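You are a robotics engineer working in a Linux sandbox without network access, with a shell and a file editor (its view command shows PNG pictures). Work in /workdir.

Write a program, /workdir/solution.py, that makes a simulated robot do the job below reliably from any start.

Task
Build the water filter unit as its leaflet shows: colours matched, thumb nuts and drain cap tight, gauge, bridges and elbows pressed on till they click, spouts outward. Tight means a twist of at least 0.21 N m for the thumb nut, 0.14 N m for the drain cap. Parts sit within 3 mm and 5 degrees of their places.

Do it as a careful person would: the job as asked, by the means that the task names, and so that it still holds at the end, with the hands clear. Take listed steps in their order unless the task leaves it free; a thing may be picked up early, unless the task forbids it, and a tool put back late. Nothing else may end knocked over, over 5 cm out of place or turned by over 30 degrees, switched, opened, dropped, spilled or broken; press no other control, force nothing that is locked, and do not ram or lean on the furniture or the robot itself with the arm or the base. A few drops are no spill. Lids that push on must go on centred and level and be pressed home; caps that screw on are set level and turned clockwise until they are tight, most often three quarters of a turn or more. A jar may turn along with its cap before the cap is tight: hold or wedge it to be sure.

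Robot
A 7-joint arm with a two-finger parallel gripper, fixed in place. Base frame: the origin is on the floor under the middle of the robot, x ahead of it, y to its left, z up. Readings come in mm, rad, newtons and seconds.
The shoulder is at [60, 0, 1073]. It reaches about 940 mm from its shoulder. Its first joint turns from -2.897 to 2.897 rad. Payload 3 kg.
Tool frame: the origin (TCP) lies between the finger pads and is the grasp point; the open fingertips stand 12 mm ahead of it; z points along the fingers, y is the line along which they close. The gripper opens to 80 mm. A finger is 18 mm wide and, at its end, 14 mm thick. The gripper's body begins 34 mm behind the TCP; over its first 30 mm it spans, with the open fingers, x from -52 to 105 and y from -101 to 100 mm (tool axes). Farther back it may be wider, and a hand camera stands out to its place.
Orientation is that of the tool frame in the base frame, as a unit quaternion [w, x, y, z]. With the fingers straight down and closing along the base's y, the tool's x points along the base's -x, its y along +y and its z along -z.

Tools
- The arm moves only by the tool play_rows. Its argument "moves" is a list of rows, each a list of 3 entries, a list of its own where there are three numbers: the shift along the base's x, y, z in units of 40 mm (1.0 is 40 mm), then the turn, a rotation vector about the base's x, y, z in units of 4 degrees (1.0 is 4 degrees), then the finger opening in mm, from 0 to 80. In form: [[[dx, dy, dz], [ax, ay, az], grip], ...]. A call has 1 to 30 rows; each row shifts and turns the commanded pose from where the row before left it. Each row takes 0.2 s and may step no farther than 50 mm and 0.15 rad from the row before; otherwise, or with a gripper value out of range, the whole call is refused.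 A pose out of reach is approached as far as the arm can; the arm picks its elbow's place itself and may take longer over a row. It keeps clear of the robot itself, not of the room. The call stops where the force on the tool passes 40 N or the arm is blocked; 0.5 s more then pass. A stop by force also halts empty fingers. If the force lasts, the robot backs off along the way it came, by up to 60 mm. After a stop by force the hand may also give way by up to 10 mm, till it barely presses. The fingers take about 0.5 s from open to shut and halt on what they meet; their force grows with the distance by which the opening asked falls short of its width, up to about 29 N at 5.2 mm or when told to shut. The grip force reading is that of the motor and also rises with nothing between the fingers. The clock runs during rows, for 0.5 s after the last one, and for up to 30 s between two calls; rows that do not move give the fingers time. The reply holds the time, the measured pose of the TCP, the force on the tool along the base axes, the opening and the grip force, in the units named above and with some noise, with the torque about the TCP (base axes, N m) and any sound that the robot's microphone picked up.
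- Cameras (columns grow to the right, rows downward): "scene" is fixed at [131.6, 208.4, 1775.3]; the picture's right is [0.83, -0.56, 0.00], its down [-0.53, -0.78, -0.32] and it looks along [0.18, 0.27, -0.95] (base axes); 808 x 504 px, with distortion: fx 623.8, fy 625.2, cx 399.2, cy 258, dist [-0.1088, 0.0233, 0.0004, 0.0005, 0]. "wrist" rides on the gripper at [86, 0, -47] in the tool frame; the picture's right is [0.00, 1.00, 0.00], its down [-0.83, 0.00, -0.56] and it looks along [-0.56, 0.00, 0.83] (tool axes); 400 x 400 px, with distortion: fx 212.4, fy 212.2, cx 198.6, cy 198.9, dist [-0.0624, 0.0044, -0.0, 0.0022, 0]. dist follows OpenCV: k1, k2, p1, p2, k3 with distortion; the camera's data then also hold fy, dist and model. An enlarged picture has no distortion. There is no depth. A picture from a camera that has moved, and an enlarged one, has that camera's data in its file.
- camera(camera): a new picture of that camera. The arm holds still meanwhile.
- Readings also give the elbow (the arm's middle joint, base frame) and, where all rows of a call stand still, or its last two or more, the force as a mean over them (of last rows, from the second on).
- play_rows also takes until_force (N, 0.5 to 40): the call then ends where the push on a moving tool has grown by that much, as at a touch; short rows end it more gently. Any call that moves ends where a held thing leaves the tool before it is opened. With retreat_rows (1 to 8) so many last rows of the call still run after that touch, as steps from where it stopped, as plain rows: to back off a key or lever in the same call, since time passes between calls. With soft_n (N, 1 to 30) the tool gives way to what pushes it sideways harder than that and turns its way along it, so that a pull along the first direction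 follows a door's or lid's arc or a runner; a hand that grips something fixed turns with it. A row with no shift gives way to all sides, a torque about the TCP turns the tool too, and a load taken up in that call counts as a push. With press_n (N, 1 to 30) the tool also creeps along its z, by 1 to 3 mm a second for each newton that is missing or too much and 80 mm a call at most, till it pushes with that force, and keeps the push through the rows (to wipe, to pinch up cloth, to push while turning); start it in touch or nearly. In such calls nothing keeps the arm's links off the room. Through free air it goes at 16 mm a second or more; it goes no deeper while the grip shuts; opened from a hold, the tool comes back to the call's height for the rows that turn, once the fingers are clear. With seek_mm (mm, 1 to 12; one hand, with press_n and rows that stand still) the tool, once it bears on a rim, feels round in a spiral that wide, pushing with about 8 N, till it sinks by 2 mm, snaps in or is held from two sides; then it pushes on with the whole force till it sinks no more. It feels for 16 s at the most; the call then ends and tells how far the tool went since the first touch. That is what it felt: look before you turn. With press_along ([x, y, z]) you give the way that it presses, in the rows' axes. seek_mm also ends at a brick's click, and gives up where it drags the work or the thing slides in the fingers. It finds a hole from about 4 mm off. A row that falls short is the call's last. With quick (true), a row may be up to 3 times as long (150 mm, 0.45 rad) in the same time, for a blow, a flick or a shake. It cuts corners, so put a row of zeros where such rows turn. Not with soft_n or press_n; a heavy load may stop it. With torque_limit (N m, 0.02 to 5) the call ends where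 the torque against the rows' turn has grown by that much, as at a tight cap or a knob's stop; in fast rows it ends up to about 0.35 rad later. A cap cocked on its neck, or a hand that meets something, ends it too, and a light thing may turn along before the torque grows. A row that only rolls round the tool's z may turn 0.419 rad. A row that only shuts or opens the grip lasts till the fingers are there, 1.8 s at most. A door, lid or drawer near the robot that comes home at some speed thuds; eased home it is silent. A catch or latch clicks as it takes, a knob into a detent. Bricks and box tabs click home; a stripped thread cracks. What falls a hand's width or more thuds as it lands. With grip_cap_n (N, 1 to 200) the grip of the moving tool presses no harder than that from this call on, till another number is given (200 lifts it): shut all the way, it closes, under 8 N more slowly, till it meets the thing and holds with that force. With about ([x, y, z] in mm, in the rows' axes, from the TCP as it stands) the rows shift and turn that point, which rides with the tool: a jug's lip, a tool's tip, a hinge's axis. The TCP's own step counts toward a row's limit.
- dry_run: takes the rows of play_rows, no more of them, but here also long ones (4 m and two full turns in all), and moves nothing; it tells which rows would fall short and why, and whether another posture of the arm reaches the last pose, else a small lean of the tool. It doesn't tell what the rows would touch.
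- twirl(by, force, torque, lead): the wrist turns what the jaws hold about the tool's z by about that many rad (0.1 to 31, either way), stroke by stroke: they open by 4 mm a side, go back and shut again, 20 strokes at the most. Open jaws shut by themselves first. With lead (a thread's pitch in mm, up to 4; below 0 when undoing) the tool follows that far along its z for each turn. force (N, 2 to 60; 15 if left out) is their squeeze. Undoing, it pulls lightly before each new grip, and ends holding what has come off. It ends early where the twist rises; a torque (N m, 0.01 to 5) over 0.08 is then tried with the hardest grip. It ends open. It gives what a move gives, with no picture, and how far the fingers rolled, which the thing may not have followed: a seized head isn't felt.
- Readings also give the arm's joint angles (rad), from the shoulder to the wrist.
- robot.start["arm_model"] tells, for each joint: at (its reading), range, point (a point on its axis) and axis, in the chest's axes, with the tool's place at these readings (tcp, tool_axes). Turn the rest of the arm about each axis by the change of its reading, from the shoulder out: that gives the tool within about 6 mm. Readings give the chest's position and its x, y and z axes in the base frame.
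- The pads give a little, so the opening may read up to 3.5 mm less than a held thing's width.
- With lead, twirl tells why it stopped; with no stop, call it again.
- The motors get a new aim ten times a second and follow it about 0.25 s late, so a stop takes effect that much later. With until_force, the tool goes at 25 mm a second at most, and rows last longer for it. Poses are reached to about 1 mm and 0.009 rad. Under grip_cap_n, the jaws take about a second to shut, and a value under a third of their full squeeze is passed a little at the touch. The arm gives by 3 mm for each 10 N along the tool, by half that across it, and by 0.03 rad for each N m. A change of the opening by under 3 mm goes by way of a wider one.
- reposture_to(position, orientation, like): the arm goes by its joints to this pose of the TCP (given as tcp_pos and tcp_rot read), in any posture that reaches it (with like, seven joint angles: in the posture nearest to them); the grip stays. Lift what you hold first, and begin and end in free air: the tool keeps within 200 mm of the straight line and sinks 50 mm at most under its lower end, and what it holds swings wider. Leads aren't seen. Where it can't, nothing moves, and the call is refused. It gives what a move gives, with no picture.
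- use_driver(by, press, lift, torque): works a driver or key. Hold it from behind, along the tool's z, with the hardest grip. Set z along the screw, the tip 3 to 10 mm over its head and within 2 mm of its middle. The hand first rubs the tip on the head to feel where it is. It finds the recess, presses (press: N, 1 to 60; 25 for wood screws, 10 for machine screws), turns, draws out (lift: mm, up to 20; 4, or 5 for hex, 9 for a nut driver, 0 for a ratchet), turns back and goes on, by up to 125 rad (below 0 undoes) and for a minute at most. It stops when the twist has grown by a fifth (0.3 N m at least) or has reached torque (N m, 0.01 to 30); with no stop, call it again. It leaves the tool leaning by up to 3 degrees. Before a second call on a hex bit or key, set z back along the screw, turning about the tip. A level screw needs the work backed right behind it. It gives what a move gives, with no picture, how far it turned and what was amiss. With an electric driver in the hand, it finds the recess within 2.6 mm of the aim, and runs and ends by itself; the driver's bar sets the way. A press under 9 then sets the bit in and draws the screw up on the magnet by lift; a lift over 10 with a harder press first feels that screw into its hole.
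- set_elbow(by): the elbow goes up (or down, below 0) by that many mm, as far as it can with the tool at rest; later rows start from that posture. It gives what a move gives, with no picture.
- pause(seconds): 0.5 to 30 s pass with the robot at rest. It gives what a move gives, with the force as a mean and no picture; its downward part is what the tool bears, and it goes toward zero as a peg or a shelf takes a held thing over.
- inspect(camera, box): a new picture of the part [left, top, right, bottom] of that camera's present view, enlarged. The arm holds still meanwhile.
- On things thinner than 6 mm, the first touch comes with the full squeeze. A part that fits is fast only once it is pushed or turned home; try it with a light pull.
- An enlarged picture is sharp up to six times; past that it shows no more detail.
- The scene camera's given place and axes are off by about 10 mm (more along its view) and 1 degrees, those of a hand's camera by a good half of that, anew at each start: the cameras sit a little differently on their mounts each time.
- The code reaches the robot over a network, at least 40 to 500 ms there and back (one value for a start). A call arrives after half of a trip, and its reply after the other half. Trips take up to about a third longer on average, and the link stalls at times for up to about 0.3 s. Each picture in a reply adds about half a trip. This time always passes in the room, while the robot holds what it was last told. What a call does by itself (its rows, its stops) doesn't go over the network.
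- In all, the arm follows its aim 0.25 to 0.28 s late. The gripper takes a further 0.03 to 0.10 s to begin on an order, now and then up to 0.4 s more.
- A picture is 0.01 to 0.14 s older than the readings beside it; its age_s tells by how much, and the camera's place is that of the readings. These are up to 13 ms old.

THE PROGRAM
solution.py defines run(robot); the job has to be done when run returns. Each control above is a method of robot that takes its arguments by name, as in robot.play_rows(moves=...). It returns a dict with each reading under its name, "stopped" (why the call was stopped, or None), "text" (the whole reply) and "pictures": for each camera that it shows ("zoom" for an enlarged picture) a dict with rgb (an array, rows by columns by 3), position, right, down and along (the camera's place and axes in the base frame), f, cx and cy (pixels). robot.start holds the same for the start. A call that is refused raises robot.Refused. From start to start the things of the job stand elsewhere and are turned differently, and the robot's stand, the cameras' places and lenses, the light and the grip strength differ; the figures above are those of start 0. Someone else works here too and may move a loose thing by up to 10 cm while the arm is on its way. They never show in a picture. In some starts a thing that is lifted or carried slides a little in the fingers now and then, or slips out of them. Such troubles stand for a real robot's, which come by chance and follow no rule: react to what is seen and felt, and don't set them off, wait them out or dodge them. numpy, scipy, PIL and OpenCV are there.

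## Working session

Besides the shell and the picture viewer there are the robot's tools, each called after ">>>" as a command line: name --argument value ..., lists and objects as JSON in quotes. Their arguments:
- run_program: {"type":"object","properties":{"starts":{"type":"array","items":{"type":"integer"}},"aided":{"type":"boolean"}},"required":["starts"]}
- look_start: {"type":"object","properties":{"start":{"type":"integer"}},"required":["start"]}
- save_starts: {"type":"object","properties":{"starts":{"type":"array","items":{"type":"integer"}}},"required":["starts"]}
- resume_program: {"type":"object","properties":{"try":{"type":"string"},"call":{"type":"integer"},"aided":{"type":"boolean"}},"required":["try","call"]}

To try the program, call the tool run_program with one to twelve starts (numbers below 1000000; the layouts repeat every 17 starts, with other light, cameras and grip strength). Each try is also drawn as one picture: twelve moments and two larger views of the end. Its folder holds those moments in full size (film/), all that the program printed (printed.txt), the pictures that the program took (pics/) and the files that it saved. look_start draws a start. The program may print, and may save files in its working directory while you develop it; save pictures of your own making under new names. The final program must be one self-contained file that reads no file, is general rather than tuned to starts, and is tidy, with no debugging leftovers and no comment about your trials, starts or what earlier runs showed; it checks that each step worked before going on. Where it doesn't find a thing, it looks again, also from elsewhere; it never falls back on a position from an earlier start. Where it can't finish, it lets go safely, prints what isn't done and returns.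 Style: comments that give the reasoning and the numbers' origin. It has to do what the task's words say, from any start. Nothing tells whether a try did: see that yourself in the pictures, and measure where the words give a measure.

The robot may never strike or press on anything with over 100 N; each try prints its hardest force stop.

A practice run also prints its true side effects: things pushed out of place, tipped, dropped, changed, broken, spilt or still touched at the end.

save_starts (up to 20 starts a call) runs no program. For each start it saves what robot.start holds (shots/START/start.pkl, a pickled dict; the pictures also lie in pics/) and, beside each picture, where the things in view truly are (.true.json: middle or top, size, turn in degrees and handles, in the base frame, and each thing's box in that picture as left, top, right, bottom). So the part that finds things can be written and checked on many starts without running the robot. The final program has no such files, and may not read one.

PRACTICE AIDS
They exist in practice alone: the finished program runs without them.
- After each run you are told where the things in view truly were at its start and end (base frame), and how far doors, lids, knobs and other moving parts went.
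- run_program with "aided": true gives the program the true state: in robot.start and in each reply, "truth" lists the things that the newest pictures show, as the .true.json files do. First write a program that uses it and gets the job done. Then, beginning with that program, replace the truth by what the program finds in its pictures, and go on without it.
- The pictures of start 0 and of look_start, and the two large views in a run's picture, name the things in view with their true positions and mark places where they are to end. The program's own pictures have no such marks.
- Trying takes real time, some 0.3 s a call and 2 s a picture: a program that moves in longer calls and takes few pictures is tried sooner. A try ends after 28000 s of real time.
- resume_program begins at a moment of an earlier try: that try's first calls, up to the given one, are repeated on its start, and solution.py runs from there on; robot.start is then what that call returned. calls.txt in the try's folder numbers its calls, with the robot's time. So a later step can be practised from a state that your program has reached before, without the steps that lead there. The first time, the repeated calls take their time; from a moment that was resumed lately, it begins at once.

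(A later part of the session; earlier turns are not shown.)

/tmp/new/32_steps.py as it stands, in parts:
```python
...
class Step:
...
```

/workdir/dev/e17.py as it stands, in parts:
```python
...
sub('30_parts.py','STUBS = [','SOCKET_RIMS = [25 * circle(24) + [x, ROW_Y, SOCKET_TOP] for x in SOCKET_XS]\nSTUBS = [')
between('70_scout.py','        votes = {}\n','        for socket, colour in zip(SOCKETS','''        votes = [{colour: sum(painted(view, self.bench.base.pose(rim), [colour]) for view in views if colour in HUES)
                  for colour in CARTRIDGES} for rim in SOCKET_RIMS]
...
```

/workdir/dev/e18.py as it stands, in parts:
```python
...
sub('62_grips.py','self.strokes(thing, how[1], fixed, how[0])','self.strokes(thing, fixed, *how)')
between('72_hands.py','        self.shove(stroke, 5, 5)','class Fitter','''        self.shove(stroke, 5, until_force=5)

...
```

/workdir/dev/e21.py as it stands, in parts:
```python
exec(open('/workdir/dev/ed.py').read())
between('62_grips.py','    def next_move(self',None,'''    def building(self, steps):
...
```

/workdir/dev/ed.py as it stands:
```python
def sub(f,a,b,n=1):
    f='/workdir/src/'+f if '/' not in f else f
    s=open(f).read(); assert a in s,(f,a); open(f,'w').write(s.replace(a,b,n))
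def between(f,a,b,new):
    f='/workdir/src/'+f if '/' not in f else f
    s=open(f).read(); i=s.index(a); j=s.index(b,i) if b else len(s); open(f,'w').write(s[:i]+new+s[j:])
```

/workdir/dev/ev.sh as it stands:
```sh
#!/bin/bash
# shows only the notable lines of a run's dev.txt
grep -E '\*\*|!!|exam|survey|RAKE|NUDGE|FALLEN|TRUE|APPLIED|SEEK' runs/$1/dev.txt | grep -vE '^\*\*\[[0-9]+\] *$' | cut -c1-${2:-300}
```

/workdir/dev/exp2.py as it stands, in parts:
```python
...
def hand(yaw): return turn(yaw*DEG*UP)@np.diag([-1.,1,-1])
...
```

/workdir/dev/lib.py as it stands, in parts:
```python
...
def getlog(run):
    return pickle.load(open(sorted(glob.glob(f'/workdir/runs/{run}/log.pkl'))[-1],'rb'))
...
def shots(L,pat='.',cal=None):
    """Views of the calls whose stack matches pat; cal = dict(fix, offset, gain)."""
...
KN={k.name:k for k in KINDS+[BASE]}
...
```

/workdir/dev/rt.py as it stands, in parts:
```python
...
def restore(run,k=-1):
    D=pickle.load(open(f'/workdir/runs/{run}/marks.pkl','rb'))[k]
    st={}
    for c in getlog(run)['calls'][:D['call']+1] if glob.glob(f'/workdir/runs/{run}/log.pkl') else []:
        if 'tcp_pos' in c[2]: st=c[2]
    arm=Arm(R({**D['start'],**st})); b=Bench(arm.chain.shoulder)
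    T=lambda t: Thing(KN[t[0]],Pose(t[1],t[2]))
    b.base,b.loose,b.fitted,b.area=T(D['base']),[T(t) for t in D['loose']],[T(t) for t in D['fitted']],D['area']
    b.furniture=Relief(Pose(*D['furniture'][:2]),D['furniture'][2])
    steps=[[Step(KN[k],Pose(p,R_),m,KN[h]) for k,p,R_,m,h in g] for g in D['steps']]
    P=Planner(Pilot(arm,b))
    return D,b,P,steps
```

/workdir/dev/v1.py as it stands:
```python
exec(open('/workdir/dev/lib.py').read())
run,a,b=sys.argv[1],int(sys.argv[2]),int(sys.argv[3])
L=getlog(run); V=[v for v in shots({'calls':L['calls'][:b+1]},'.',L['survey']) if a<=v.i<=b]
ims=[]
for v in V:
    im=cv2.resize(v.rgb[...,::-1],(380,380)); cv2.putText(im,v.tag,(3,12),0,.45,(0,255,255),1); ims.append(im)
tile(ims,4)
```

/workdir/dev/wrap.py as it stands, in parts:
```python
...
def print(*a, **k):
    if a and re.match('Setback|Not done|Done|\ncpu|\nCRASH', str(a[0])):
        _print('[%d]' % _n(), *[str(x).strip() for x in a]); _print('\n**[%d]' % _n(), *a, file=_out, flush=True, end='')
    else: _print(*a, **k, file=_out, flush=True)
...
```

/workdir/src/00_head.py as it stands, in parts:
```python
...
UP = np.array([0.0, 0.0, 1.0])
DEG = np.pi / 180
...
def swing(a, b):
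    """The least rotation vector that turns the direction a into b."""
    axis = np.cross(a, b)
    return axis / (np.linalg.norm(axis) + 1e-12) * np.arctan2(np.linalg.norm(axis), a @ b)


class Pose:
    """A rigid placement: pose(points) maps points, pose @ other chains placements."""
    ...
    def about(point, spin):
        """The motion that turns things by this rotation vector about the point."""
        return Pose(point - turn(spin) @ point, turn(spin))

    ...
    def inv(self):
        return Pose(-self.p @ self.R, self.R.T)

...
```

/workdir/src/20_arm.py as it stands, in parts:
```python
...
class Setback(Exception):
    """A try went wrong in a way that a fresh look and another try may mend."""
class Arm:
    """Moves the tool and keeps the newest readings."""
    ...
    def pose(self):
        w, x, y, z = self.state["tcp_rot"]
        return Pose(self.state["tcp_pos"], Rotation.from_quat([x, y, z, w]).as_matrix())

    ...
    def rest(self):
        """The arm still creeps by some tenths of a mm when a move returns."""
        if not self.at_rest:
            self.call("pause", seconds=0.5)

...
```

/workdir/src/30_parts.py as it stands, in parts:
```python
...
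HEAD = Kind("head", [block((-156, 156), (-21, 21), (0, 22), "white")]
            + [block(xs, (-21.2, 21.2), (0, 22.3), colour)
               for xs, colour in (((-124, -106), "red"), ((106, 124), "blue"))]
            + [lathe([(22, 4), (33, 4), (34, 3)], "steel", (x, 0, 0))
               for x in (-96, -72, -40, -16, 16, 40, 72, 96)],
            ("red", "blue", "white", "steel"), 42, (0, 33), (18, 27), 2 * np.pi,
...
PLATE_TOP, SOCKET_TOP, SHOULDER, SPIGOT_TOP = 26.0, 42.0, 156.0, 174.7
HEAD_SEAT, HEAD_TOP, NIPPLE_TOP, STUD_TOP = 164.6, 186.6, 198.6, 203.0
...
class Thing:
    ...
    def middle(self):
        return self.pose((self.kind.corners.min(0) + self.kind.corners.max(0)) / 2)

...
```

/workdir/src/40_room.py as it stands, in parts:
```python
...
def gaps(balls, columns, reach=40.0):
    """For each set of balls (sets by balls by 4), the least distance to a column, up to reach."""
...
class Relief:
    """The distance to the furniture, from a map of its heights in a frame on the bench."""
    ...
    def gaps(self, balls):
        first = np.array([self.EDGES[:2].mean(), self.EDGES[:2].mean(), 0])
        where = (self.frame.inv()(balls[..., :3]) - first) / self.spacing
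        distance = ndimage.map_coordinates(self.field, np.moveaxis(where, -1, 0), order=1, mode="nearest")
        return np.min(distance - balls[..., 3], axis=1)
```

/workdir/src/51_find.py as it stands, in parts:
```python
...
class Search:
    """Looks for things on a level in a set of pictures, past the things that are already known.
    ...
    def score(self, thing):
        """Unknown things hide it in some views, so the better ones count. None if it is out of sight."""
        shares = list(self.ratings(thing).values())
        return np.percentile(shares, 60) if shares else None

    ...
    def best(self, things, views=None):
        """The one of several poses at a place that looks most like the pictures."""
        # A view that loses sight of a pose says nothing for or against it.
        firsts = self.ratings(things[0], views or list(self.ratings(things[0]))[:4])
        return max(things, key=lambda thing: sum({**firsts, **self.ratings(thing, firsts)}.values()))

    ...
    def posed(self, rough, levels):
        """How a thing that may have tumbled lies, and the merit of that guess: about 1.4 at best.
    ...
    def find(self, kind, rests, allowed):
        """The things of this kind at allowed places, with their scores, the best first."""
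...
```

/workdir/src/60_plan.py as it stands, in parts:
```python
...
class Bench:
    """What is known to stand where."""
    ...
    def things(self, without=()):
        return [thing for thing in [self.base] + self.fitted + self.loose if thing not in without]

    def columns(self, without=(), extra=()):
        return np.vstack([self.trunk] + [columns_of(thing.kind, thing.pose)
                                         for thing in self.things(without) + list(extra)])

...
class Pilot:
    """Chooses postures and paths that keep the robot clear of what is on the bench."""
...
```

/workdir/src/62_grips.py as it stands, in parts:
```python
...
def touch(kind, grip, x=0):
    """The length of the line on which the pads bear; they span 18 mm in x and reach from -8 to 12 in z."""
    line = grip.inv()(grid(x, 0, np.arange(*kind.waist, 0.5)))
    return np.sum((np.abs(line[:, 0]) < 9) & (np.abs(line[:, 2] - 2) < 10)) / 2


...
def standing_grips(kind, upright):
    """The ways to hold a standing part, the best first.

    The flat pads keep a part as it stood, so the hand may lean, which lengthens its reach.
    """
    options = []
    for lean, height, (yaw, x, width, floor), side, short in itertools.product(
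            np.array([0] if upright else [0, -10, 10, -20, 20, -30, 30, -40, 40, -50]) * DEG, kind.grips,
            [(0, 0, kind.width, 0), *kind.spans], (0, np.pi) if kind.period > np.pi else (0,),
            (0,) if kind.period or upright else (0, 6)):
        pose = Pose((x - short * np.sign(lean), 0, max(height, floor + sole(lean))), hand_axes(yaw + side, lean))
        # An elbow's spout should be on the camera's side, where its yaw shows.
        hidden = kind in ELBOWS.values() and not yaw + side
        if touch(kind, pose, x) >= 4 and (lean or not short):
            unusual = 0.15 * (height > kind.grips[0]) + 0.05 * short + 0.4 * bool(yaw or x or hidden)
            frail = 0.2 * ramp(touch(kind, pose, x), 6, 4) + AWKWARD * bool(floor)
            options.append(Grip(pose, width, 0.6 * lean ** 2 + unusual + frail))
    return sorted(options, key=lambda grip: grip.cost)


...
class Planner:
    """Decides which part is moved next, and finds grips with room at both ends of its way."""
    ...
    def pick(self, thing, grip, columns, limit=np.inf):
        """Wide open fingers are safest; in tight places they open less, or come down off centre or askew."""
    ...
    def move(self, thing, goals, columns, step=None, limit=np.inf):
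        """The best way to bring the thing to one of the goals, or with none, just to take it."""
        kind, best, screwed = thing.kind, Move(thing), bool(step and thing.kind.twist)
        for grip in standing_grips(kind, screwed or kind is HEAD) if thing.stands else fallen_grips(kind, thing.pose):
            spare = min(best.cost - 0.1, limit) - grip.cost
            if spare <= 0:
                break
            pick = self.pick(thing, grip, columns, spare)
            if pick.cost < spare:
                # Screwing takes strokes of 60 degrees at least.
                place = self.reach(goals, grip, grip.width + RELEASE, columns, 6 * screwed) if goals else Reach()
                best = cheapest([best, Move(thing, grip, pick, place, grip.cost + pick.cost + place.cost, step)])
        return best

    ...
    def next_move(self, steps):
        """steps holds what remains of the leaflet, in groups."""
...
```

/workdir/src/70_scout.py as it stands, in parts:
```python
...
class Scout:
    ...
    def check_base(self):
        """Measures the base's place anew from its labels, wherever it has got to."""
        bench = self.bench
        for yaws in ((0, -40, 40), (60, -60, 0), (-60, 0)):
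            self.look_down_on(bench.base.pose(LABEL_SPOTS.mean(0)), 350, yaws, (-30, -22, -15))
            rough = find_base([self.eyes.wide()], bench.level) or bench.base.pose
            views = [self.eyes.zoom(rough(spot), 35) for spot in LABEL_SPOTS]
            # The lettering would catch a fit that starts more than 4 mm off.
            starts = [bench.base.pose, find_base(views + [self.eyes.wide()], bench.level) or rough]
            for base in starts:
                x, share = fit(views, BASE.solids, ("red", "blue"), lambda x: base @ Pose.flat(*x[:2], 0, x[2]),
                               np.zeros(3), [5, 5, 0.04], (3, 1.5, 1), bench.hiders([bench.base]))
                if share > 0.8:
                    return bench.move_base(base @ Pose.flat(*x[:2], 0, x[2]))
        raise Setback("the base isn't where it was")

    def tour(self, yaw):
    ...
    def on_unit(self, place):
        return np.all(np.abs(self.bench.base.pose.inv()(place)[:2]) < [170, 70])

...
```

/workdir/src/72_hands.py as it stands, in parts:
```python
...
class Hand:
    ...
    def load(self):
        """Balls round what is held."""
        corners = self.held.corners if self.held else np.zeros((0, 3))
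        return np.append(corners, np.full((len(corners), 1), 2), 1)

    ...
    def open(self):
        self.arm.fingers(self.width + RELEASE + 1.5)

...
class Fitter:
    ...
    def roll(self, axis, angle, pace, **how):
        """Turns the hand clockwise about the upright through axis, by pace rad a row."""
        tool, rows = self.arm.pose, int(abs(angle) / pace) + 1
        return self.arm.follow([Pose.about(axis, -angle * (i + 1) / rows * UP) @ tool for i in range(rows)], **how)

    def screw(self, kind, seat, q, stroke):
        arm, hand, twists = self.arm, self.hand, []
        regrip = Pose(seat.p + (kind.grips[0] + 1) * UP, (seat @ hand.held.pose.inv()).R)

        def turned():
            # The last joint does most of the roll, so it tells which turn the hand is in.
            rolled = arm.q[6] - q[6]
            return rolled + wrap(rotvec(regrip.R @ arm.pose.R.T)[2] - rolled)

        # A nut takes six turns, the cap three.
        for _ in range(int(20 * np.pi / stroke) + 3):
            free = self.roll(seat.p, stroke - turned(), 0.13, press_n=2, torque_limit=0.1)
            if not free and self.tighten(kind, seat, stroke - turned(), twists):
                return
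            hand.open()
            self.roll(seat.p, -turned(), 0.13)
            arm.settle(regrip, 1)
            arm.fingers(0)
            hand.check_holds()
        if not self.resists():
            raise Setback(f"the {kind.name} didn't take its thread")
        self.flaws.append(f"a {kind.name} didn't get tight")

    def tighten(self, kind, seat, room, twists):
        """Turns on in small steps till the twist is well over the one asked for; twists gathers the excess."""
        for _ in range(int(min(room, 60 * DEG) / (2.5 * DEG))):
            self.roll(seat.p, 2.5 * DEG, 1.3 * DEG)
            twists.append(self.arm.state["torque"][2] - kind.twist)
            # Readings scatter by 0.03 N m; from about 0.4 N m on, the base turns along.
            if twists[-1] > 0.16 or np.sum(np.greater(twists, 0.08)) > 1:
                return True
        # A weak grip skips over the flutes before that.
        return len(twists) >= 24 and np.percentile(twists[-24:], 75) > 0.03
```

```bash
cd /workdir && sed -n 300,350p src/62_grips.py; cat dev/bm.py; cat src/60_plan.py src/40_room.py; sed -n 110,170p src/30_parts.py
```

```text
        places = self.bench.base.pose(grid(np.arange(-450, 450, spacing), np.arange(-300, 300, spacing), 0))
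        away = np.linalg.norm((places - self.pilot.chain.shoulder)[:, :2], axis=1)
        places = places[(away > 280) & (away < 760) & [self.bench.inset(place) > 0 for place in places]]
        return np.insert(places, 3, 0, 1)[:, None]

    def free_places(self, thing):
        """Places where the thing can stand, the roomiest first."""
        bench, balls = self.bench, self.places(15)
        places = balls[:, 0, :3]
        columns = bench.columns([thing], [Thing(HEAD, bench.base.pose @ Pose((0, ROW_Y, HEAD_SEAT)))])
        # The fingers need room from all things; the hand, thrice as wide, from tall ones and the unit to be.
        tall = columns[:, 6] > bench.level + (60 if thing.kind.grips[0] < 60 else 170)
        room = np.min([gaps(balls, columns, 90), gaps(balls, columns[tall], 270) / 3 + 10,
                       bench.furniture.gaps(balls)], 0)
        while room.max() > 32:
            place = places[room.argmax()]
            room[np.linalg.norm(places - place, axis=1) < 45] = 0
            yield place

    def spares_reserved(self, thing, moved):
        return all(gaps(balls[None], columns_of(moved.kind, moved.pose)) > 25 for other, balls in self.reserved
                   if other is not thing and other in self.bench.things())

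    def aside(self, thing, steps):
        """A move to a free place from which the thing will be easy to fit."""
        kind, best, taking = thing.kind, Move(thing), self.taking(thing)
        if kind is HEAD or not taking:
            return best
        if not thing.stands:
            return self.righting(thing)
        columns, period = self.bench.columns([thing]), min(kind.period, np.pi)
        options = (Thing(kind, Pose.flat(*place, yaw)) for place in self.free_places(thing)
                   for yaw in np.arange(0, period or 0.1, 30 * DEG) + self.bench.base.pose.yaw)
        options = (moved for moved in options if self.spares_reserved(thing, moved))
        for moved in itertools.islice(options, 48 if period else 12):
            cost = self.later(moved, steps, [thing], AWKWARD - 0.2)
            if cost < AWKWARD - 0.2:
                move = self.move(thing, alike(moved, period), columns, limit=best.cost - cost)
                best = cheapest([best, replace(move, cost=move.cost + cost)])
                if best.cost < taking.cost + 0.6:
                    break
        return best

    def spots(self, columns):
        """Frames on the bench where a part may be let tumble, and a cost for what is near each, or for the edge."""
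        balls = self.places(30)
        places = [(place, 0.4 * ramp(room, 55, 32) + 0.4 * ramp(self.bench.inset(place), 30, 0))
                  for place, room in zip(balls[:, 0, :3], self.pilot.room(balls, columns, 55)) if room > 32]
        return ([Pose.flat(*place, yaw) for place, _ in places for yaw in SPOT_YAWS],
                np.repeat([cost for _, cost in places], len(SPOT_YAWS)))

# plays the made-up drops: bm.py layouts... or bm.py s:n ...
exec(open('/workdir/dev/pl.py').read().split("if __name__")[0])
W={}
def setup(c):
    s=c['s']
    if s not in W: W[s]=world(s)
    b,P=W[s]; P=Planner(P.pilot); T=lambda t:Thing(KN[t[0]],Pose(t[1],t[2])); b.loose,b.fitted=[T(t) for t in c['loose']],[T(t) for t in c['fitted']]
    steps=[]
    for g in leaflet(list(CARTRIDGES)):
        g=[s for s in g if not any(t.kind is s.kind and np.linalg.norm(t.pose.p-b.base.pose(s.seat.p))<5 for t in b.fitted)]
        if g: steps.append(g)
    return b,P,steps
def play(c):
    b,P,steps=setup(c); Bi=b.base.pose.inv(); thing=b.loose[-1]; t0=time.time(); out=[]; ok=False
    tag='%d:%d %s(%d,%d,%d)t%.0f f%d'%(c['s'],c['n'],thing.kind.name.split()[-1][:4],*Bi(thing.middle),thing.pose.tilt/DEG,len(b.fitted))
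    for _ in range(9):
        m=P.making_room([thing],steps) if not thing.stands or P.later(thing,steps)>3 else None
        if not m:
            due=[s for s in steps[0] if s.kind is thing.kind]
            ok=thing.stands and bool(P.later(thing,steps)<np.inf or due and P.fitting(thing,due[0],b.columns([thing]))); break
        th=m.thing
        if m.stroke:
            m.stroke.thing.pose=m.stroke.moved; out.append('%s%.1f'%('R' if m.grip else 'N',m.stroke.cost))
            if not m.grip: continue
        b.loose.remove(th); new=Thing(th.kind,m.goal)
        if not th.stands: new=new.settled(np.array([b.level])) if new.pose.tilt>60*DEG else Thing(th.kind,Pose.flat(*new.middle[:2],b.level,new.pose.yaw))
        b.loose.append(new); out.append('%s%.1f'%('t' if th is thing else 'a',m.cost))
        if th is thing: thing=new
    print('OK   ' if ok else 'STUCK',tag,'%.0fs'%(time.time()-t0),*out,flush=True)
def cases(args):
    for a in args:
        s,_,n=a.partition(':')
        yield from (c for c in pickle.load(open(f'/workdir/dev/bm{s}.pkl','rb')) if not n or c['n']==int(n))
if __name__=='__main__':
    for c in cases(sys.argv[1:]): play(c)
# ---------------------------------------------------------------- planning

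OVERHEAD = 175.0  # at this height the fingertips pass over any loose part, wherever it has got to
NO_LOAD = np.zeros((0, 4))


def in_steps(a, b, longest):
    """Postures from a to b, both included."""
    return np.linspace(a, b, int(np.ceil(np.max(np.abs(b - a) / longest))) + 1)


class Bench:
    """What is known to stand where."""

    def __init__(self, shoulder):
        # A first guess at the bench's height; the views of the base's labels measure it.
        self.base = Thing(BASE, Pose((0, 0, 740.0)))
        self.loose, self.fitted = [], []
        self.area = None  # the polygon round the places where the parts first stood
        # Till the bench is surveyed, all of it counts as being as high as a standing leaflet.
        self.furniture = Relief(self.base.pose, np.full((2, 2), 270))
        self.trunk = np.float32([[*shoulder[:2], 0, 0, 0, 110, shoulder[2] + 60]])

    @property
    def level(self):
        return self.base.pose.p[2]

    def inset(self, place):
        """How far a place is within the area; the bench goes on for a part's radius, 13 mm, beyond that."""
        return cv2.pointPolygonTest(self.area, tuple(place[:2]), True)

    def things(self, without=()):
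        return [thing for thing in [self.base] + self.fitted + self.loose if thing not in without]

    def columns(self, without=(), extra=()):
        return np.vstack([self.trunk] + [columns_of(thing.kind, thing.pose)
                                         for thing in self.things(without) + list(extra)])

    def hiders(self, without=()):
        return [solid for thing in self.things(without) for solid in thing.hiders]

    def move_base(self, pose):
        shift = pose @ self.base.pose.inv()
        for thing in [self.base] + self.fitted:
            thing.pose = shift @ thing.pose


class Pilot:
    """Chooses postures and paths that keep the robot clear of what is on the bench."""

    def __init__(self, arm, bench):
        self.arm, self.bench, self.chain = arm, bench, arm.chain
        self.spurned = []  # poses of the tool at which something has gone wrong

    def bearing(self, point):
        return heading(point - self.chain.shoulder)

    def balls(self, q, opening, load=NO_LOAD):
        """Balls that cover the arm and what it carries, in each posture."""
        *_, tcp, R = self.chain.forward(q)
        return np.concatenate([in_frames(np.vstack([finger_balls(opening), HAND_BALLS, load]), tcp, R),
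                               self.chain.forearm(q)], 1)

    def room(self, balls, columns, reach):
        return np.minimum(gaps(balls, columns, reach), self.bench.furniture.gaps(balls))

    def hand_strain(self, p, R, opening, columns):
        fingers, hand = in_frames(finger_balls(opening), p, R), in_frames(HAND_BALLS, p, R)
        # What the fingertips stay above, such as a part's seat, doesn't cramp them.
        tips = (fingers[..., 2] - fingers[..., 3]).min()
        height = (hand[..., 2] - hand[..., 3]).min(1) - self.bench.level
        return (strain(self.room(fingers, columns[columns[:, 6] > tips], FINGER_GAPS[1]), FINGER_GAPS)
                + strain(np.minimum(self.room(hand, columns, HAND_GAPS[1]), height), HAND_GAPS))

    def arm_strain(self, q, columns):
        # A wrist near its stops, or a nearly straight wrist or elbow, leaves little freedom to correct.
        low, high = self.chain.rolls(q)
        return (strain(self.room(self.chain.forearm(q), columns, ARM_GAPS[1]), ARM_GAPS) + 0.3 * np.abs(q[:, 2])
                + 0.1 * strain(np.minimum(q[:, 6] - low, high - q[:, 6]), (0, 1))
                + 0.3 * ramp(q[:, 3], 1.0, 0.5) + 0.5 * ramp(q[:, 3], 0.75, 0.5) + ramp(q[:, 5], 0.3, -0.4))

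    def rate(self, tools, opening, columns):
        """The best posture for each tool pose, and how awkward it is; inf where there is none."""
        p, R = stacked(tools)
        q, (hand, arm) = np.zeros((len(p), 7)), np.full((2, len(p)), np.inf)
        near = self.chain.within_reach(p, R)
        if near.any():
            hand[near] = self.hand_strain(p[near], R[near], opening, columns)
        # The next try comes from another side: 20 mm or 25 degrees count as different.
        for pose in self.spurned:
            hand += 0.5 * ((np.linalg.norm(p - pose.p, axis=1) < 20) & (np.sum(R * pose.R, (1, 2)) > 2.81))
        # The elbow swings aside only where that may get the forearm past something.
        for swivel in (0, -0.4, 0.4, -0.8, 0.8, -1.2, 1.2):
            todo = np.flatnonzero(hand + 0.3 * abs(swivel) + 0.3 < (hand + arm).min() if swivel else hand < np.inf)
            if len(todo):
                postures, reached = self.chain.solve(p[todo], R[todo], self.chain.seeds(p[todo], R[todo], swivel))
                cost = np.where(reached, self.arm_strain(postures, columns), np.inf)
                better = cost < arm[todo]
                q[todo[better]], arm[todo[better]] = postures[better], cost[better]
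        return q, hand + arm

    def widest_roll(self, tool, q, opening, limit):
        """The longest arc that the last joint alone can turn there: the turn to its start, and its length."""
        turns = np.arange(*self.chain.rolls(q), 3 * DEG) - q[6]
        tools = [tool @ Pose.flat(0, 0, 0, by) for by in turns]
        arcs, count = ndimage.label(self.hand_strain(*stacked(tools), opening, self.bench.columns()) <= limit)
        if not count:
            raise Setback("no room to turn the hand")
        arc = turns[arcs == 1 + np.bincount(arcs)[1:].argmax()]
        return arc[0], arc[-1] - arc[0]

    def first_reached(self, poses, seeds, bend=0.7):
        """The posture, in a list, for the first of these poses that the arm gets to with its elbow so bent.

        An elbow at 0.7 rad has 5 mm of reach in hand, about the model's error.
        """
        postures, reached = self.chain.solve(*stacked(poses), seeds, drift=True)
        clear = gaps(self.chain.forearm(postures), self.bench.trunk) > 9
        return list(postures[reached & clear & (postures[:, 3] > bend)][:1])

    def ascent(self, pose, q):
        """A function that gives, for a height, pairs of postures: one straight over the pose, one at that height.

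        Where the arm can't rise that far, the second is drawn in toward the shoulder, aslant or out, or set upright.
        """
        rungs, inward, bend = [q], unit((self.chain.shoulder - pose.p) * [1, 1, 0]), min(0.7, q[3] - 0.04)
        while len(rungs) < 28 and (higher := self.first_reached([pose.raised(20 * len(rungs))], rungs[-1], bend)):
            rungs += higher

        @lru_cache
        def pairs(height):
            rise = max(height - pose.p[2], 0)
            top = np.array([np.interp(rise / 20, range(len(rungs)), joint) for joint in np.transpose(rungs)])
            if rise / 20 <= len(rungs) - 1:
                return [[top, top]]
            lines = [[pose.raised(rise).shifted(turn(angle * DEG * UP) @ inward * by) for by in range(20, 220, 20)]
                     for angle in (0, -55, 55, 180)]
            upright = [Pose(drawn_in.p, hand_axes(heading(pose.R[:, 1]) - np.pi / 2)) for drawn_in in lines[0]]
            ends = sum((self.first_reached(line, top) for line in lines), [])
            return [[top, end] for end in ends or self.first_reached(upright, self.chain.seeds(*stacked(upright), 0))]

        return pairs

    def route(self, tool, q, over, load):
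        """The postures of the lowest way, by the joints, between a straight rise and a straight descent."""
        start, columns, end = self.arm.pose, self.bench.columns(), tool.p[2] + over
        ups, downs = self.ascent(start, self.arm.q), self.ascent(tool, q)
        for margin, height in itertools.product((18, 6), np.arange(min(start.p[2], end), self.bench.level + 540, 20)):
            for up, down in itertools.product(ups(height), downs(max(height, end))):
                ends = list(itertools.pairwise(up + down[::-1]))
                # These steps move the hand by about 15 mm.
                legs = [self.balls(in_steps(a, b, [.017, .023, .03, .023, .03, .03, .04]), self.arm.width, load)
                        for a, b in ends]
                lowest = (legs[1][..., 2] - legs[1][..., 3]).min() - self.bench.level
                if lowest > OVERHEAD - 20 and self.room(np.vstack(legs), columns, 20).min() > margin:
                    # Short legs stay near the straight line, so the robot doesn't pick a way of its own.
                    return np.vstack([up[0]] + [in_steps(a, b, [0.8] * 6 + [3])[1:] for a, b in ends])
        raise Setback("no clear way there")

    def travel(self, tool, q, over=0, load=NO_LOAD):
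        """Goes over a pose that has the posture q, by that much or as high as the arm gets there.

        load holds balls for a thing in the hand.
        """
        arm, postures = self.arm, self.route(tool, q, over, load)
        way = self.chain.poses(postures)
        # The model is some mm off, so the last pose is put right over the true one.
        rise, top = way[0].p[2] - arm.pose.p[2], way[-1].p[2] - tool.p[2]
        way[-1] = tool.raised(top)
        if rise > 4 and not arm.rise(rise):
            raise Setback("stopped on the way up")
        # As it rises, the arm may swing its elbow otherwise than foreseen; the way is then planned anew.
        if rise > 20 and np.abs(arm.q - postures[0]).max() > 0.3:
            return self.travel(tool, q, over, load)
        if not (all(map(arm.go, way[1:], postures[1:])) and (top < over + 4 or arm.follow([tool.raised(over)]))):
            raise Setback("stopped on the way")

    def visit(self, goals):
        """Goes to the first of these poses that has room; False if none has."""
        q, cost = self.rate(goals, self.arm.grip, self.bench.columns())
        for i in np.flatnonzero(cost < 0.5)[:1]:
            self.travel(goals[i], q[i])
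            return True
        return False
# ---------------------------------------------------------------- room to move
# Whatever stands on the bench counts as solid from the bench up, so a hand that is clear at
# its lowest point was clear all the way down.

# The least gaps, given how well each is placed, and those beyond which more room counts for nothing.
FINGER_GAPS, HAND_GAPS, ARM_GAPS = (1.5, 8.0), (5.0, 22.0), (6.0, 30.0)


def strain(gap, limits):
    """0 where there is all the room wanted, 1 where it is barely enough, inf below that."""
    need, want = limits
    return np.where(gap < need, np.inf, ramp(gap, want, need) ** 2)


@lru_cache(256)
def columns_of(kind, pose):
    """A thing as columns with rounded boxes for their plan: x, y, yaw, half sides, rounding, top."""
    rows = []
    for solid in placed(kind.solids, pose):
        plan = solid.points[:, :2].astype(np.float32)
        (x, y), (a, b), angle = cv2.minAreaRect(plan)
        is_round = cv2.contourArea(cv2.convexHull(plan)) < 0.85 * a * b
        r = min(a, b) / 2 * is_round
        rows.append((x, y, angle * DEG, a / 2 - r, b / 2 - r, r, solid.points[:, 2].max()))
    return np.array(rows, np.float32)


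def gaps(balls, columns, reach=40.0):
    """For each set of balls (sets by balls by 4), the least distance to a column, up to reach."""
    size, least = balls[..., 3:] + reach, np.full(len(balls), reach, float)
    low, high = (balls[..., :3] - size).min(1)[:, None], (balls[..., :3] + size).max(1)[:, None]
    span = np.hypot(columns[:, 3:4], columns[:, 4:5]) + columns[:, 5:6]
    near = np.all((columns[:, :2] + span > low[..., :2]) & (columns[:, :2] - span < high[..., :2]), 2)
    sets, near = np.nonzero(near & (columns[:, 6] > low[..., 2]))
    x, y, yaw, a, b, r, top = columns[near].T[..., None]
    balls = balls.astype(np.float32)[sets]
    dx, dy, dz = balls[..., 0] - x, balls[..., 1] - y, balls[..., 2] - top
    u = np.abs(dx * np.cos(yaw) + dy * np.sin(yaw)) - a
    v = np.abs(dy * np.cos(yaw) - dx * np.sin(yaw)) - b
    side = np.hypot(np.maximum(u, 0), np.maximum(v, 0)) + np.minimum(np.maximum(u, v), 0) - r
    gap = np.hypot(np.maximum(side, 0), np.maximum(dz, 0)) + np.minimum(np.maximum(side, dz), 0)
    np.minimum.at(least, sets, np.min(gap - balls[..., 3], axis=1))
    return least


class Relief:
    """The distance to the furniture, from a map of its heights in a frame on the bench."""

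    EDGES, LEVELS = np.arange(-660, 661, 12.0), np.arange(0, 420, 4.0)

    def __init__(self, frame, tops):
        self.frame, self.tops = frame, tops
        self.spacing = np.array([12.0, 12.0, 4.0])
        self.field = ndimage.distance_transform_edt(tops[..., None] <= self.LEVELS, self.spacing).astype(np.float32)

    def without(self, place, radius, height):
        """The same, but with nothing up to that height within that radius of the place."""
        x, y = self.EDGES[:-1] + 6 - self.frame.inv()(place)[:2, None]
        return Relief(self.frame, self.tops * ((np.hypot(x[:, None], y) > radius) | (self.tops > height)))

    def gaps(self, balls):
        first = np.array([self.EDGES[:2].mean(), self.EDGES[:2].mean(), 0])
        where = (self.frame.inv()(balls[..., :3]) - first) / self.spacing
        distance = ndimage.map_coordinates(self.field, np.moveaxis(where, -1, 0), order=1, mode="nearest")
        return np.min(distance - balls[..., 3], axis=1)
            period=2 * np.pi)


@dataclass(eq=False)
class Thing:
    kind: Kind
    pose: Pose

    @property
    def corners(self):
        return self.pose(self.kind.corners)

    @property
    def middle(self):
        return self.pose((self.kind.corners.min(0) + self.kind.corners.max(0)) / 2)

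    @property
    def bottom(self):
        return self.corners[:, 2].min()

    @property
    def top(self):
        return self.corners[:, 2].max()

    @property
    def rim(self):
        """Points round its plan, 10 mm over its foot, as balls without a size."""
        plan = cv2.approxPolyDP(cv2.convexHull(np.float32(self.corners[:, :2])), 1, True)[:, 0]
        points = np.linspace(plan, np.roll(plan, 1, 0), 10, endpoint=False).reshape(-1, 2)
        return np.hstack([points, np.tile([self.bottom + 10, 0], (len(points), 1))])

    @property
    def stands(self):
        return self.pose.tilt < 3 * DEG

    @property
    def period(self):
        """The turn about the upright after which it looks the same; 0 for a round thing on its foot or head."""
        return self.kind.period if abs(self.pose.R[2, 2]) > 0.95 else 2 * np.pi

    @property
    def solids(self):
        return placed(self.kind.solids, self.pose)

    @property
    def hiders(self):
        return placed(self.kind.solids, self.pose, hide=True)

    def settled(self, levels):
        """The thing tipped onto the nearest face that it can rest on, on the nearest of these levels."""
        down = min(self.kind.undersides @ self.pose.R.T, key=lambda normal: normal[2])
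        thing = Thing(self.kind, Pose.about(self.middle, swing(down, -UP)) @ self.pose)
        return Thing(self.kind, thing.pose.raised(min(levels - thing.bottom, key=abs)))
```

```bash
cd /workdir && cp -r src old/src_v9 && cat > dev/e22.py <<'EOF'
exec(open('/workdir/dev/ed.py').read())
sub('70_scout.py','''        raise Setback("the base isn't where it was")
''','''        # A fallen part may cover the labels; the last measure then stands till that is cleared away.
        if not (self.unsure or any(self.on_unit(thing.middle) for thing in bench.loose)):
            raise Setback("the base isn't where it was")
''')
sub('62_grips.py','''        if touch(kind, pose, x) >= 4 and (lean or not short):
''','''        # The long head would tip in a hand that leans along it.
        if touch(kind, pose, x) >= 4 and (yaw or kind is not HEAD if lean else not short):
''')
sub('62_grips.py','standing_grips(kind, screwed or kind is HEAD)','standing_grips(kind, screwed)')
between('72_hands.py','        # A nut takes six turns','            hand.open()','''        # A nut takes six turns, the cap three.
        for _ in range(int(20 * np.pi / stroke) + 3):
            # A weak grip skips over the flutes, and creeps at rest. After 24 steps of that, 60 degrees, it
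            # is given a running stroke, in which it bites best.
            weak = len(twists) >= 24
            limit = kind.twist + 0.05 if weak else 0.1
            free = self.roll(seat.p, stroke - turned(), 0.13, press_n=2, torque_limit=limit)
            if not free and (weak or self.tighten(kind, seat, stroke - turned(), twists)):
                return
''')
between('72_hands.py','        # A weak grip skips over the flutes before that.','','        return False\n')
EOF
python3 dev/e22.py; grep -n "standing_grips" src/*.py; sed -n 1,40p dev/pl.py; cat > dev/q22.py <<'EOF'
exec(open('/workdir/dev/pl.py').read().split("if __name__")[0])
run='035_start45'; L=getlog(run); D=pickle.load(open(f'/workdir/runs/{run}/marks.pkl','rb'))[-1]
T=lambda t:Thing(KN[t[0]],Pose(t[1],t[2]))
class R: start=D['start']
arm=Arm(R); b=Bench(arm.chain.shoulder); b.base,b.loose,b.fitted,b.area=T(D['base']),[T(t) for t in D['loose']],[T(t) for t in D['fitted']],D['area']
b.furniture=Relief(Pose(*D['furniture'][:2]),D['furniture'][2]); P=Planner(Pilot(arm,b))
steps=[[Step(KN[k],Pose(p,R),m,KN[h]) for k,p,R,m,h in g] for g in D['steps']]
b.loose=[t for t in b.loose if t.kind is not HEAD]; Bi=b.base.pose.inv()
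L['calls']=L['calls'][:1109]
V=[v for v in shots(L,'wide check_base',L['survey']) if v.i>1090]; print(len(V),[(Bi(t['centre']),t['tilt'],t['yaw']) for t in V[0].truth if 'head' in t['name']],b.base.pose.yaw/DEG)
F=[]
for h in (0,PLATE_TOP,SHOULDER,HEAD_TOP):
    f=Search(V,b.things(),b.level+h,HEAD.paints).find(HEAD,HEAD.rests,lambda p:True); F+=f; print(h,[(round(s,2),Bi(t.middle),round(t.pose.tilt/DEG)) for s,t in f])
for s,rough in F:
    under=np.array([[[*rough.middle[:2],0,15]]]); levels=[b.level]+[c[6] for c in b.columns() if gaps(under,c[None])<0]
    S=Search(V[::2],b.things(),rough.bottom,HEAD.paints); t,m=S.posed(rough,np.array(levels)); print(np.array(levels)-b.level,Bi(t.middle),t.pose.tilt/DEG,m,S.score(t))
    if m>.8: best=t
t=best; t.pose=Pose.about(t.middle,swing(t.pose.R[:,2],UP))@t.pose; b.loose.append(t)
m=P.next_move(steps); print(m.thing and m.thing.kind.name,m.cost,m.step,m.stroke,m.grip and (m.grip.width,m.grip.pose.p,m.pick.tool.tilt/DEG,m.pick.cost,m.place.cost))
EOF
export OMP_NUM_THREADS=1; time python3 dev/q22.py
```

```text
src/62_grips.py:108:def standing_grips(kind, upright):
src/62_grips.py:269:        for grip in standing_grips(kind, screwed) if thing.stands else fallen_grips(kind, thing.pose):
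src/62_grips.py:460:                starts = [(rake_starts(thing, along, grip), grip) for grip in standing_grips(CARTRIDGES["black"], False)
exec(open('/workdir/dev/lib.py').read())
import time
class R: 
    def __init__(s,st): s.start=st
def world(s):
    D=pickle.load(open(f'/workdir/dev/lay{s}.pkl','rb'))
    arm=Arm(R(D['start'])); b=Bench(arm.chain.shoulder); K=[Thing(KN[n],Pose(p,Rm)) for n,p,Rm in D['things']]
    b.base=K[0]; b.loose=K[1:]; b.furniture=furniture_relief(np.load(f'/workdir/dev/pts{s}.npy'),K[0].pose,b.columns())
    b.area=cv2.convexHull(np.float32([t.pose.p for t in K]+list(K[0].pose(grid([-160,160],200,0))))[:,:2].copy())
    return b,Planner(Pilot(arm,b))
if __name__=='__main__':
  for s in map(int,sys.argv[1:]):
    b,P=world(s); out=[]; t=time.time(); steps=leaflet(list(CARTRIDGES)); Bi=b.base.pose.inv()
    for n in range(45):
        if not steps: break
        m=P.next_move(steps)
        if not m:
            m.step=steps[0][0]; m.thing=next(t for t in b.loose if t.kind is m.step.kind)
        th=m.thing; at='%s(%d,%d)'%(th.kind.name.split()[-1][:4],*Bi(th.pose.p)[:2])
        if m and not m.grip:
            th.pose=m.stroke.moved; out.append('NUDGE %s>(%d,%d) c%.1f L%d'%(at,*Bi(th.pose.p)[:2],m.cost,180.5-m.pick.tool.tilt/DEG)); continue
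        if not m: out.append('**STUCK '+at)
        elif m.cost>1.1 or not m.step: out.append(at+('' if m.step else '>(%d,%d)'%tuple(Bi(m.goal.p)[:2]))+' %.1f+%.1f'%(m.pick.cost,m.place.cost)+(' L%d'%(180-m.pick.tool.tilt/DEG+.5) if m.pick.tool.tilt<3.1 else '')+(' s%.1f'%m.pick.q[2] if m.pick.q[2] else '')+(' SW' if m.pick.off.p[1] else ''))
        if m.stroke:
            k=m.stroke; out.append('RAKE %s(%d,%d)>(%d,%d) c%.1f L%d slant%d'%(k.thing.kind.name,*Bi(k.thing.pose.p)[:2],*Bi(k.moved.p)[:2],k.cost,180.5-k.start.tool.tilt/DEG,.5+(k.start.tool@k.grip.pose.inv()).tilt/DEG)); k.thing.pose=k.moved
        b.loose.remove(th)
        if m.step:
            steps[0].remove(m.step); b.fitted.append(Thing(th.kind,b.base.pose@m.step.seat)); steps=[g for g in steps if g]
        else: b.loose.append(Thing(th.kind,m.goal))
    print(s,'%.0fs'%(time.time()-t),*out,sep='; ',flush=True)
6 [(array([  1.04, -19.65,  67.75]), 7, -45.0)] -44.32516182843039
0 [(np.float64(0.14), array([264.5 , 385.48,  17.  ]), 0), (np.float64(0.03), array([262.05, 364.87,  21.2 ]), 90), (np.float64(0.03), array([244.88, 381.01,  21.2 ]), 90)]
26.0 [(np.float64(0.24), array([240.61, 325.24,  47.2 ]), 90), (np.float64(0.23), array([ 71.69, 100.37,  47.2 ]), 90), (np.float64(0.21), array([-3.06, -3.74, 47.2 ]), 90), (np.float64(0.16), array([244.72, 352.83,  43.  ]), 0)]
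156.0 []
186.6 []
[0.] [275.14 398.32  22.32] 102.82294559894838 0.7160414727619634 0.4983574553278486
[0.] [256.14 353.12  21.2 ] 90.0 0.4477195671754487 0.17543913435089728
[0.] [270.6  384.98  20.87] 105.6509641663084 0.6649277632512122 0.4999789832925478
[0.] [263.88 365.    17.8 ] 107.71594969567539 0.6455139535851927 0.5358927720352504
[0.] [ 88.83 102.12  21.2 ] 90.0 0.3092930293707636 0.23657997971417144
[ 0. 26. 42.] [-23.76 -18.43  59.  ] 0.0 0.7495938275213083 0.1998837107270715
[0.] [263.84 365.15  16.76] 107.63518888005476 0.6185162065977927 0.5359513321145044Traceback (most recent call last):
  File "/workdir/dev/q22.py", line 18, in <module>
    t=best; t.pose=Pose.about(t.middle,swing(t.pose.R[:,2],UP))@t.pose; b.loose.append(t)
      ^^^^
NameError: name 'best' is not defined

real	0m14.623s
user	0m14.388s
sys	0m0.172s
```

```bash
cd /workdir && for s in 35 37 40 41 42 44 45 46 47; do grep -A3 'DRAG TEST' runs/035_start$s/dev.txt | cut -c1-220; done; echo; dev/ev.sh 035_start41 260 | tail -22; echo; tail -5 runs/035_start35/dev.txt | cut -c1-300
```

```text
** DRAG TEST
#105 NUDGE thumb nut(229,234,8)>(229,189) c0.8 L20 pin(-0.1,-1.1)0.90
  #141 exam thumb nut(229,183,8) t0 s0.86 -> (228,183,8) t0 m1.30 sc0.96 new0.96 YES TRUE(-0.2,0.3,0.7) t0
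#141 survey 3 ['thumb nut'] -> []
** DRAG TEST
#102 NUDGE bridge(-221,-81,15)>(-233,-124) c0.0 L0 pin(0.9,-0.3,-0.3)0.85
  #138 exam bridge(-233,-124,15) t0 s0.81 -> (-232,-127,15) t0 m1.40 sc0.94 new0.94 YES TRUE(-0.0,0.2,0.4) t0
#138 survey 3 ['bridge'] -> []
** DRAG TEST
#104 NUDGE seal ring(-141,-111,4)>(-184,-99) c0.1 L0 pin(0.3,-0.5)0.89
  #139 exam seal ring(-189,-99,4) t0 s0.83 -> (-190,-98,4) t0 m1.28 sc0.98 new0.98 YES TRUE(0.4,0.7,0.3) t0
#139 survey 3 ['seal ring'] -> []
** DRAG TEST
#106 NUDGE seal ring(-211,-40,4)>(-188,-79) c0.4 L0 pin(-0.8,-0.2)0.89
  #141 exam seal ring(-184,-85,4) t0 s0.84 -> (-186,-85,4) t0 m1.40 sc0.97 new0.97 YES TRUE(0.3,-0.4,0.8) t0
#141 survey 3 ['seal ring'] -> []
** DRAG TEST
#105 NUDGE seal ring(-71,-177,4)>(-32,-154) c0.3 L0 pin(-0.1,0.3)0.89
  #141 exam seal ring(-26,-152,4) t0 s0.89 -> (-27,-152,4) t0 m1.39 sc0.99 new0.99 YES TRUE(0.1,0.2,0.0) t0
#141 survey 3 ['seal ring'] -> []
** DRAG TEST
#105 NUDGE thumb nut(241,22,8)>(253,-21) c0.1 L0 pin(-0.4,1.7)0.90
  #140 exam thumb nut(253,-16,8) t0 s0.86 -> (252,-17,8) t0 m1.31 sc0.96 new0.96 YES TRUE(0.5,-0.1,1.3) t0
#140 survey 3 ['thumb nut'] -> []

** #1096 DROPPING seal ring (-209,148,83)
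**[1100] Setback: dropped on purpose base(-0.1,-0.1)0.92
  #1127 exam seal ring(-209,149,4) t0 s0.88 -> (-209,148,4) t0 m1.39 sc0.98 new0.98 YES TRUE(0.4,-0.1,0.3) t0
#1127 survey 3 ['seal ring'] -> []
** #1142 DROPPING seal ring (-209,147,106) !![1143 play_r] heard: thud
**[1146] Setback: dropped on purpose base(-0.2,-0.2)0.93
  #1172 exam seal ring(-207,148,4) t0 s0.89 -> (-208,148,4) t0 m1.40 sc0.97 new0.97 YES TRUE(0.3,0.5,0.3) t0
#1172 survey 3 ['seal ring'] -> []
#1203 seal ring(-208,148) c0.3 L20 s0.0 pin(-0.4,0.4)0.90 !![1221 play_r] heard: thud !![1222 repost] stopped: the held thing left the tool; the commanded pose is now the measured one the held thing left the tool; the commanded pose is now the measured one
**[1222] Setback: stopped on the way base(0.2,0.2)0.93
  #1248 exam seal ring(-208,135,4) t0 s0.89 -> (-209,135,4) t0 m1.28 sc0.96 new0.96 YES TRUE(0.1,-0.1,0.3) t0
#1248 survey 3 ['seal ring'] -> []
** #1369 DROPPING head (48,-61,232)
**[1373] Setback: dropped on purpose base(-0.1,0.3)0.92
  #1401 exam head(79,-136,17) t0 s0.40 -> (100,-171,22) t23 m0.30 sc0.23 new0.23 no TRUE(-18.3,40.4,-6.1) t144
  #1411 exam head(47,-62,17) t0 s0.40 -> (48,-61,17) t0 m0.26 sc0.00 new0.00 no TRUE(-59.4,-74.1,-0.8) t144
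  #1421 exam head(63,-99,17) t0 s0.40 -> (54,-117,21) t90 m0.14 sc-0.02 new-0.02 no TRUE(-24.3,-30.0,-5.0) t144
#1421 survey 3 ['head'] -> ['head']
#1449 survey 8 ['head'] -> ['head']
#1475 survey 8 ['head'] -> ['head']
** TIME
**[1477] Not done: head, thumb nut, thumb nut, bridge, bridge, bridge, red elbow, blue elbow

#1127 thumb nut(135,-118) c0.1 L0 s0.0 pin(-0.4,0.4)0.81
** #1144 DROPPING thumb nut (144,-9,226) !![1145 play_r] heard: thud
**[1148] Setback: dropped on purpose base(-0.1,-0.0)0.92
  #1174 exam thumb nut(144,-84,8) t180 s0.83 -> (144,-84,8) t180 m1.24 sc0.95 new0.95 YES TRUE(-0.1,0.8,-0.3) t180
#1174 survey 3 ['thumb nut'] -> []
```

```bash
cd /workdir && export OMP_NUM_THREADS=1 && python3 dev/v1.py 035_start41 1380 1422; grep -h -A2 'DROPPING head' runs/03[2-5]_*/dev.txt | cut -c1-200 | grep -v Setback; grep -n 'in the way' -B2 runs/035_start41/dev.txt | cut -c1-420
```

```text
** #891 DROPPING head (1,-114,152) !![892 play_r] heard: thud
  #923 exam head(1,-115,17) t0 s0.78 -> (1,-115,17) t0 m1.21 sc0.68 new0.68 YES TRUE(-0.2,0.4,0.4) t0
--
** #1369 DROPPING head (48,-61,232)
  #1401 exam head(79,-136,17) t0 s0.40 -> (100,-171,22) t23 m0.30 sc0.23 new0.23 no TRUE(-18.3,40.4,-6.1) t144
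--
** #893 DROPPING head (-41,-110,182) !![894 play_r] heard: thud
  #925 exam head(-40,-109,17) t0 s0.78 -> (-41,-109,17) t0 m1.21 sc0.69 new0.69 YES TRUE(-0.5,-0.3,-0.2) t0
--
** #1085 DROPPING head (-6,-23,237) !![1086 play_r] heard: thud
--
** #950 DROPPING head (1,-111,92)
  #983 exam head(1,-114,17) t0 s0.79 -> (1,-114,17) t0 m1.24 sc0.68 new0.68 YES TRUE(-0.1,-0.1,0.8) t0
6-#139 thumb nut(98,114)>(-285,-15) c0.7 L0 s-0.8 pin(1.3,-0.4)0.90 hold(-0.2,0.4,0.7)0.87
7-#169 red elbow(203,14)>(-120,-105) c1.6 L10 s0.4 pin(1.1,0.2)0.92 hold(-1.0,-0.1,-0.1)0.80 !![194 play_r] stopped in row 11: the held thing left the tool; the commanded pose is now the measured one
8:**[194] Setback: something was in the way base(-0.0,-0.0)0.92
--
19-#366 survey 3 ['red elbow'] -> []
20-#366 red elbow FALLEN(-316,-123)>(-219,-3) c3.0 L25 s0.0 SW(0,15) pin(-1.3,0.8)0.91 hold-skip !![389 play_r] heard: thud stopped in row 6: the held thing left the tool; the commanded pose is now the measured one
21:**[389] Setback: something was in the way base(-0.1,-0.0)0.92
```

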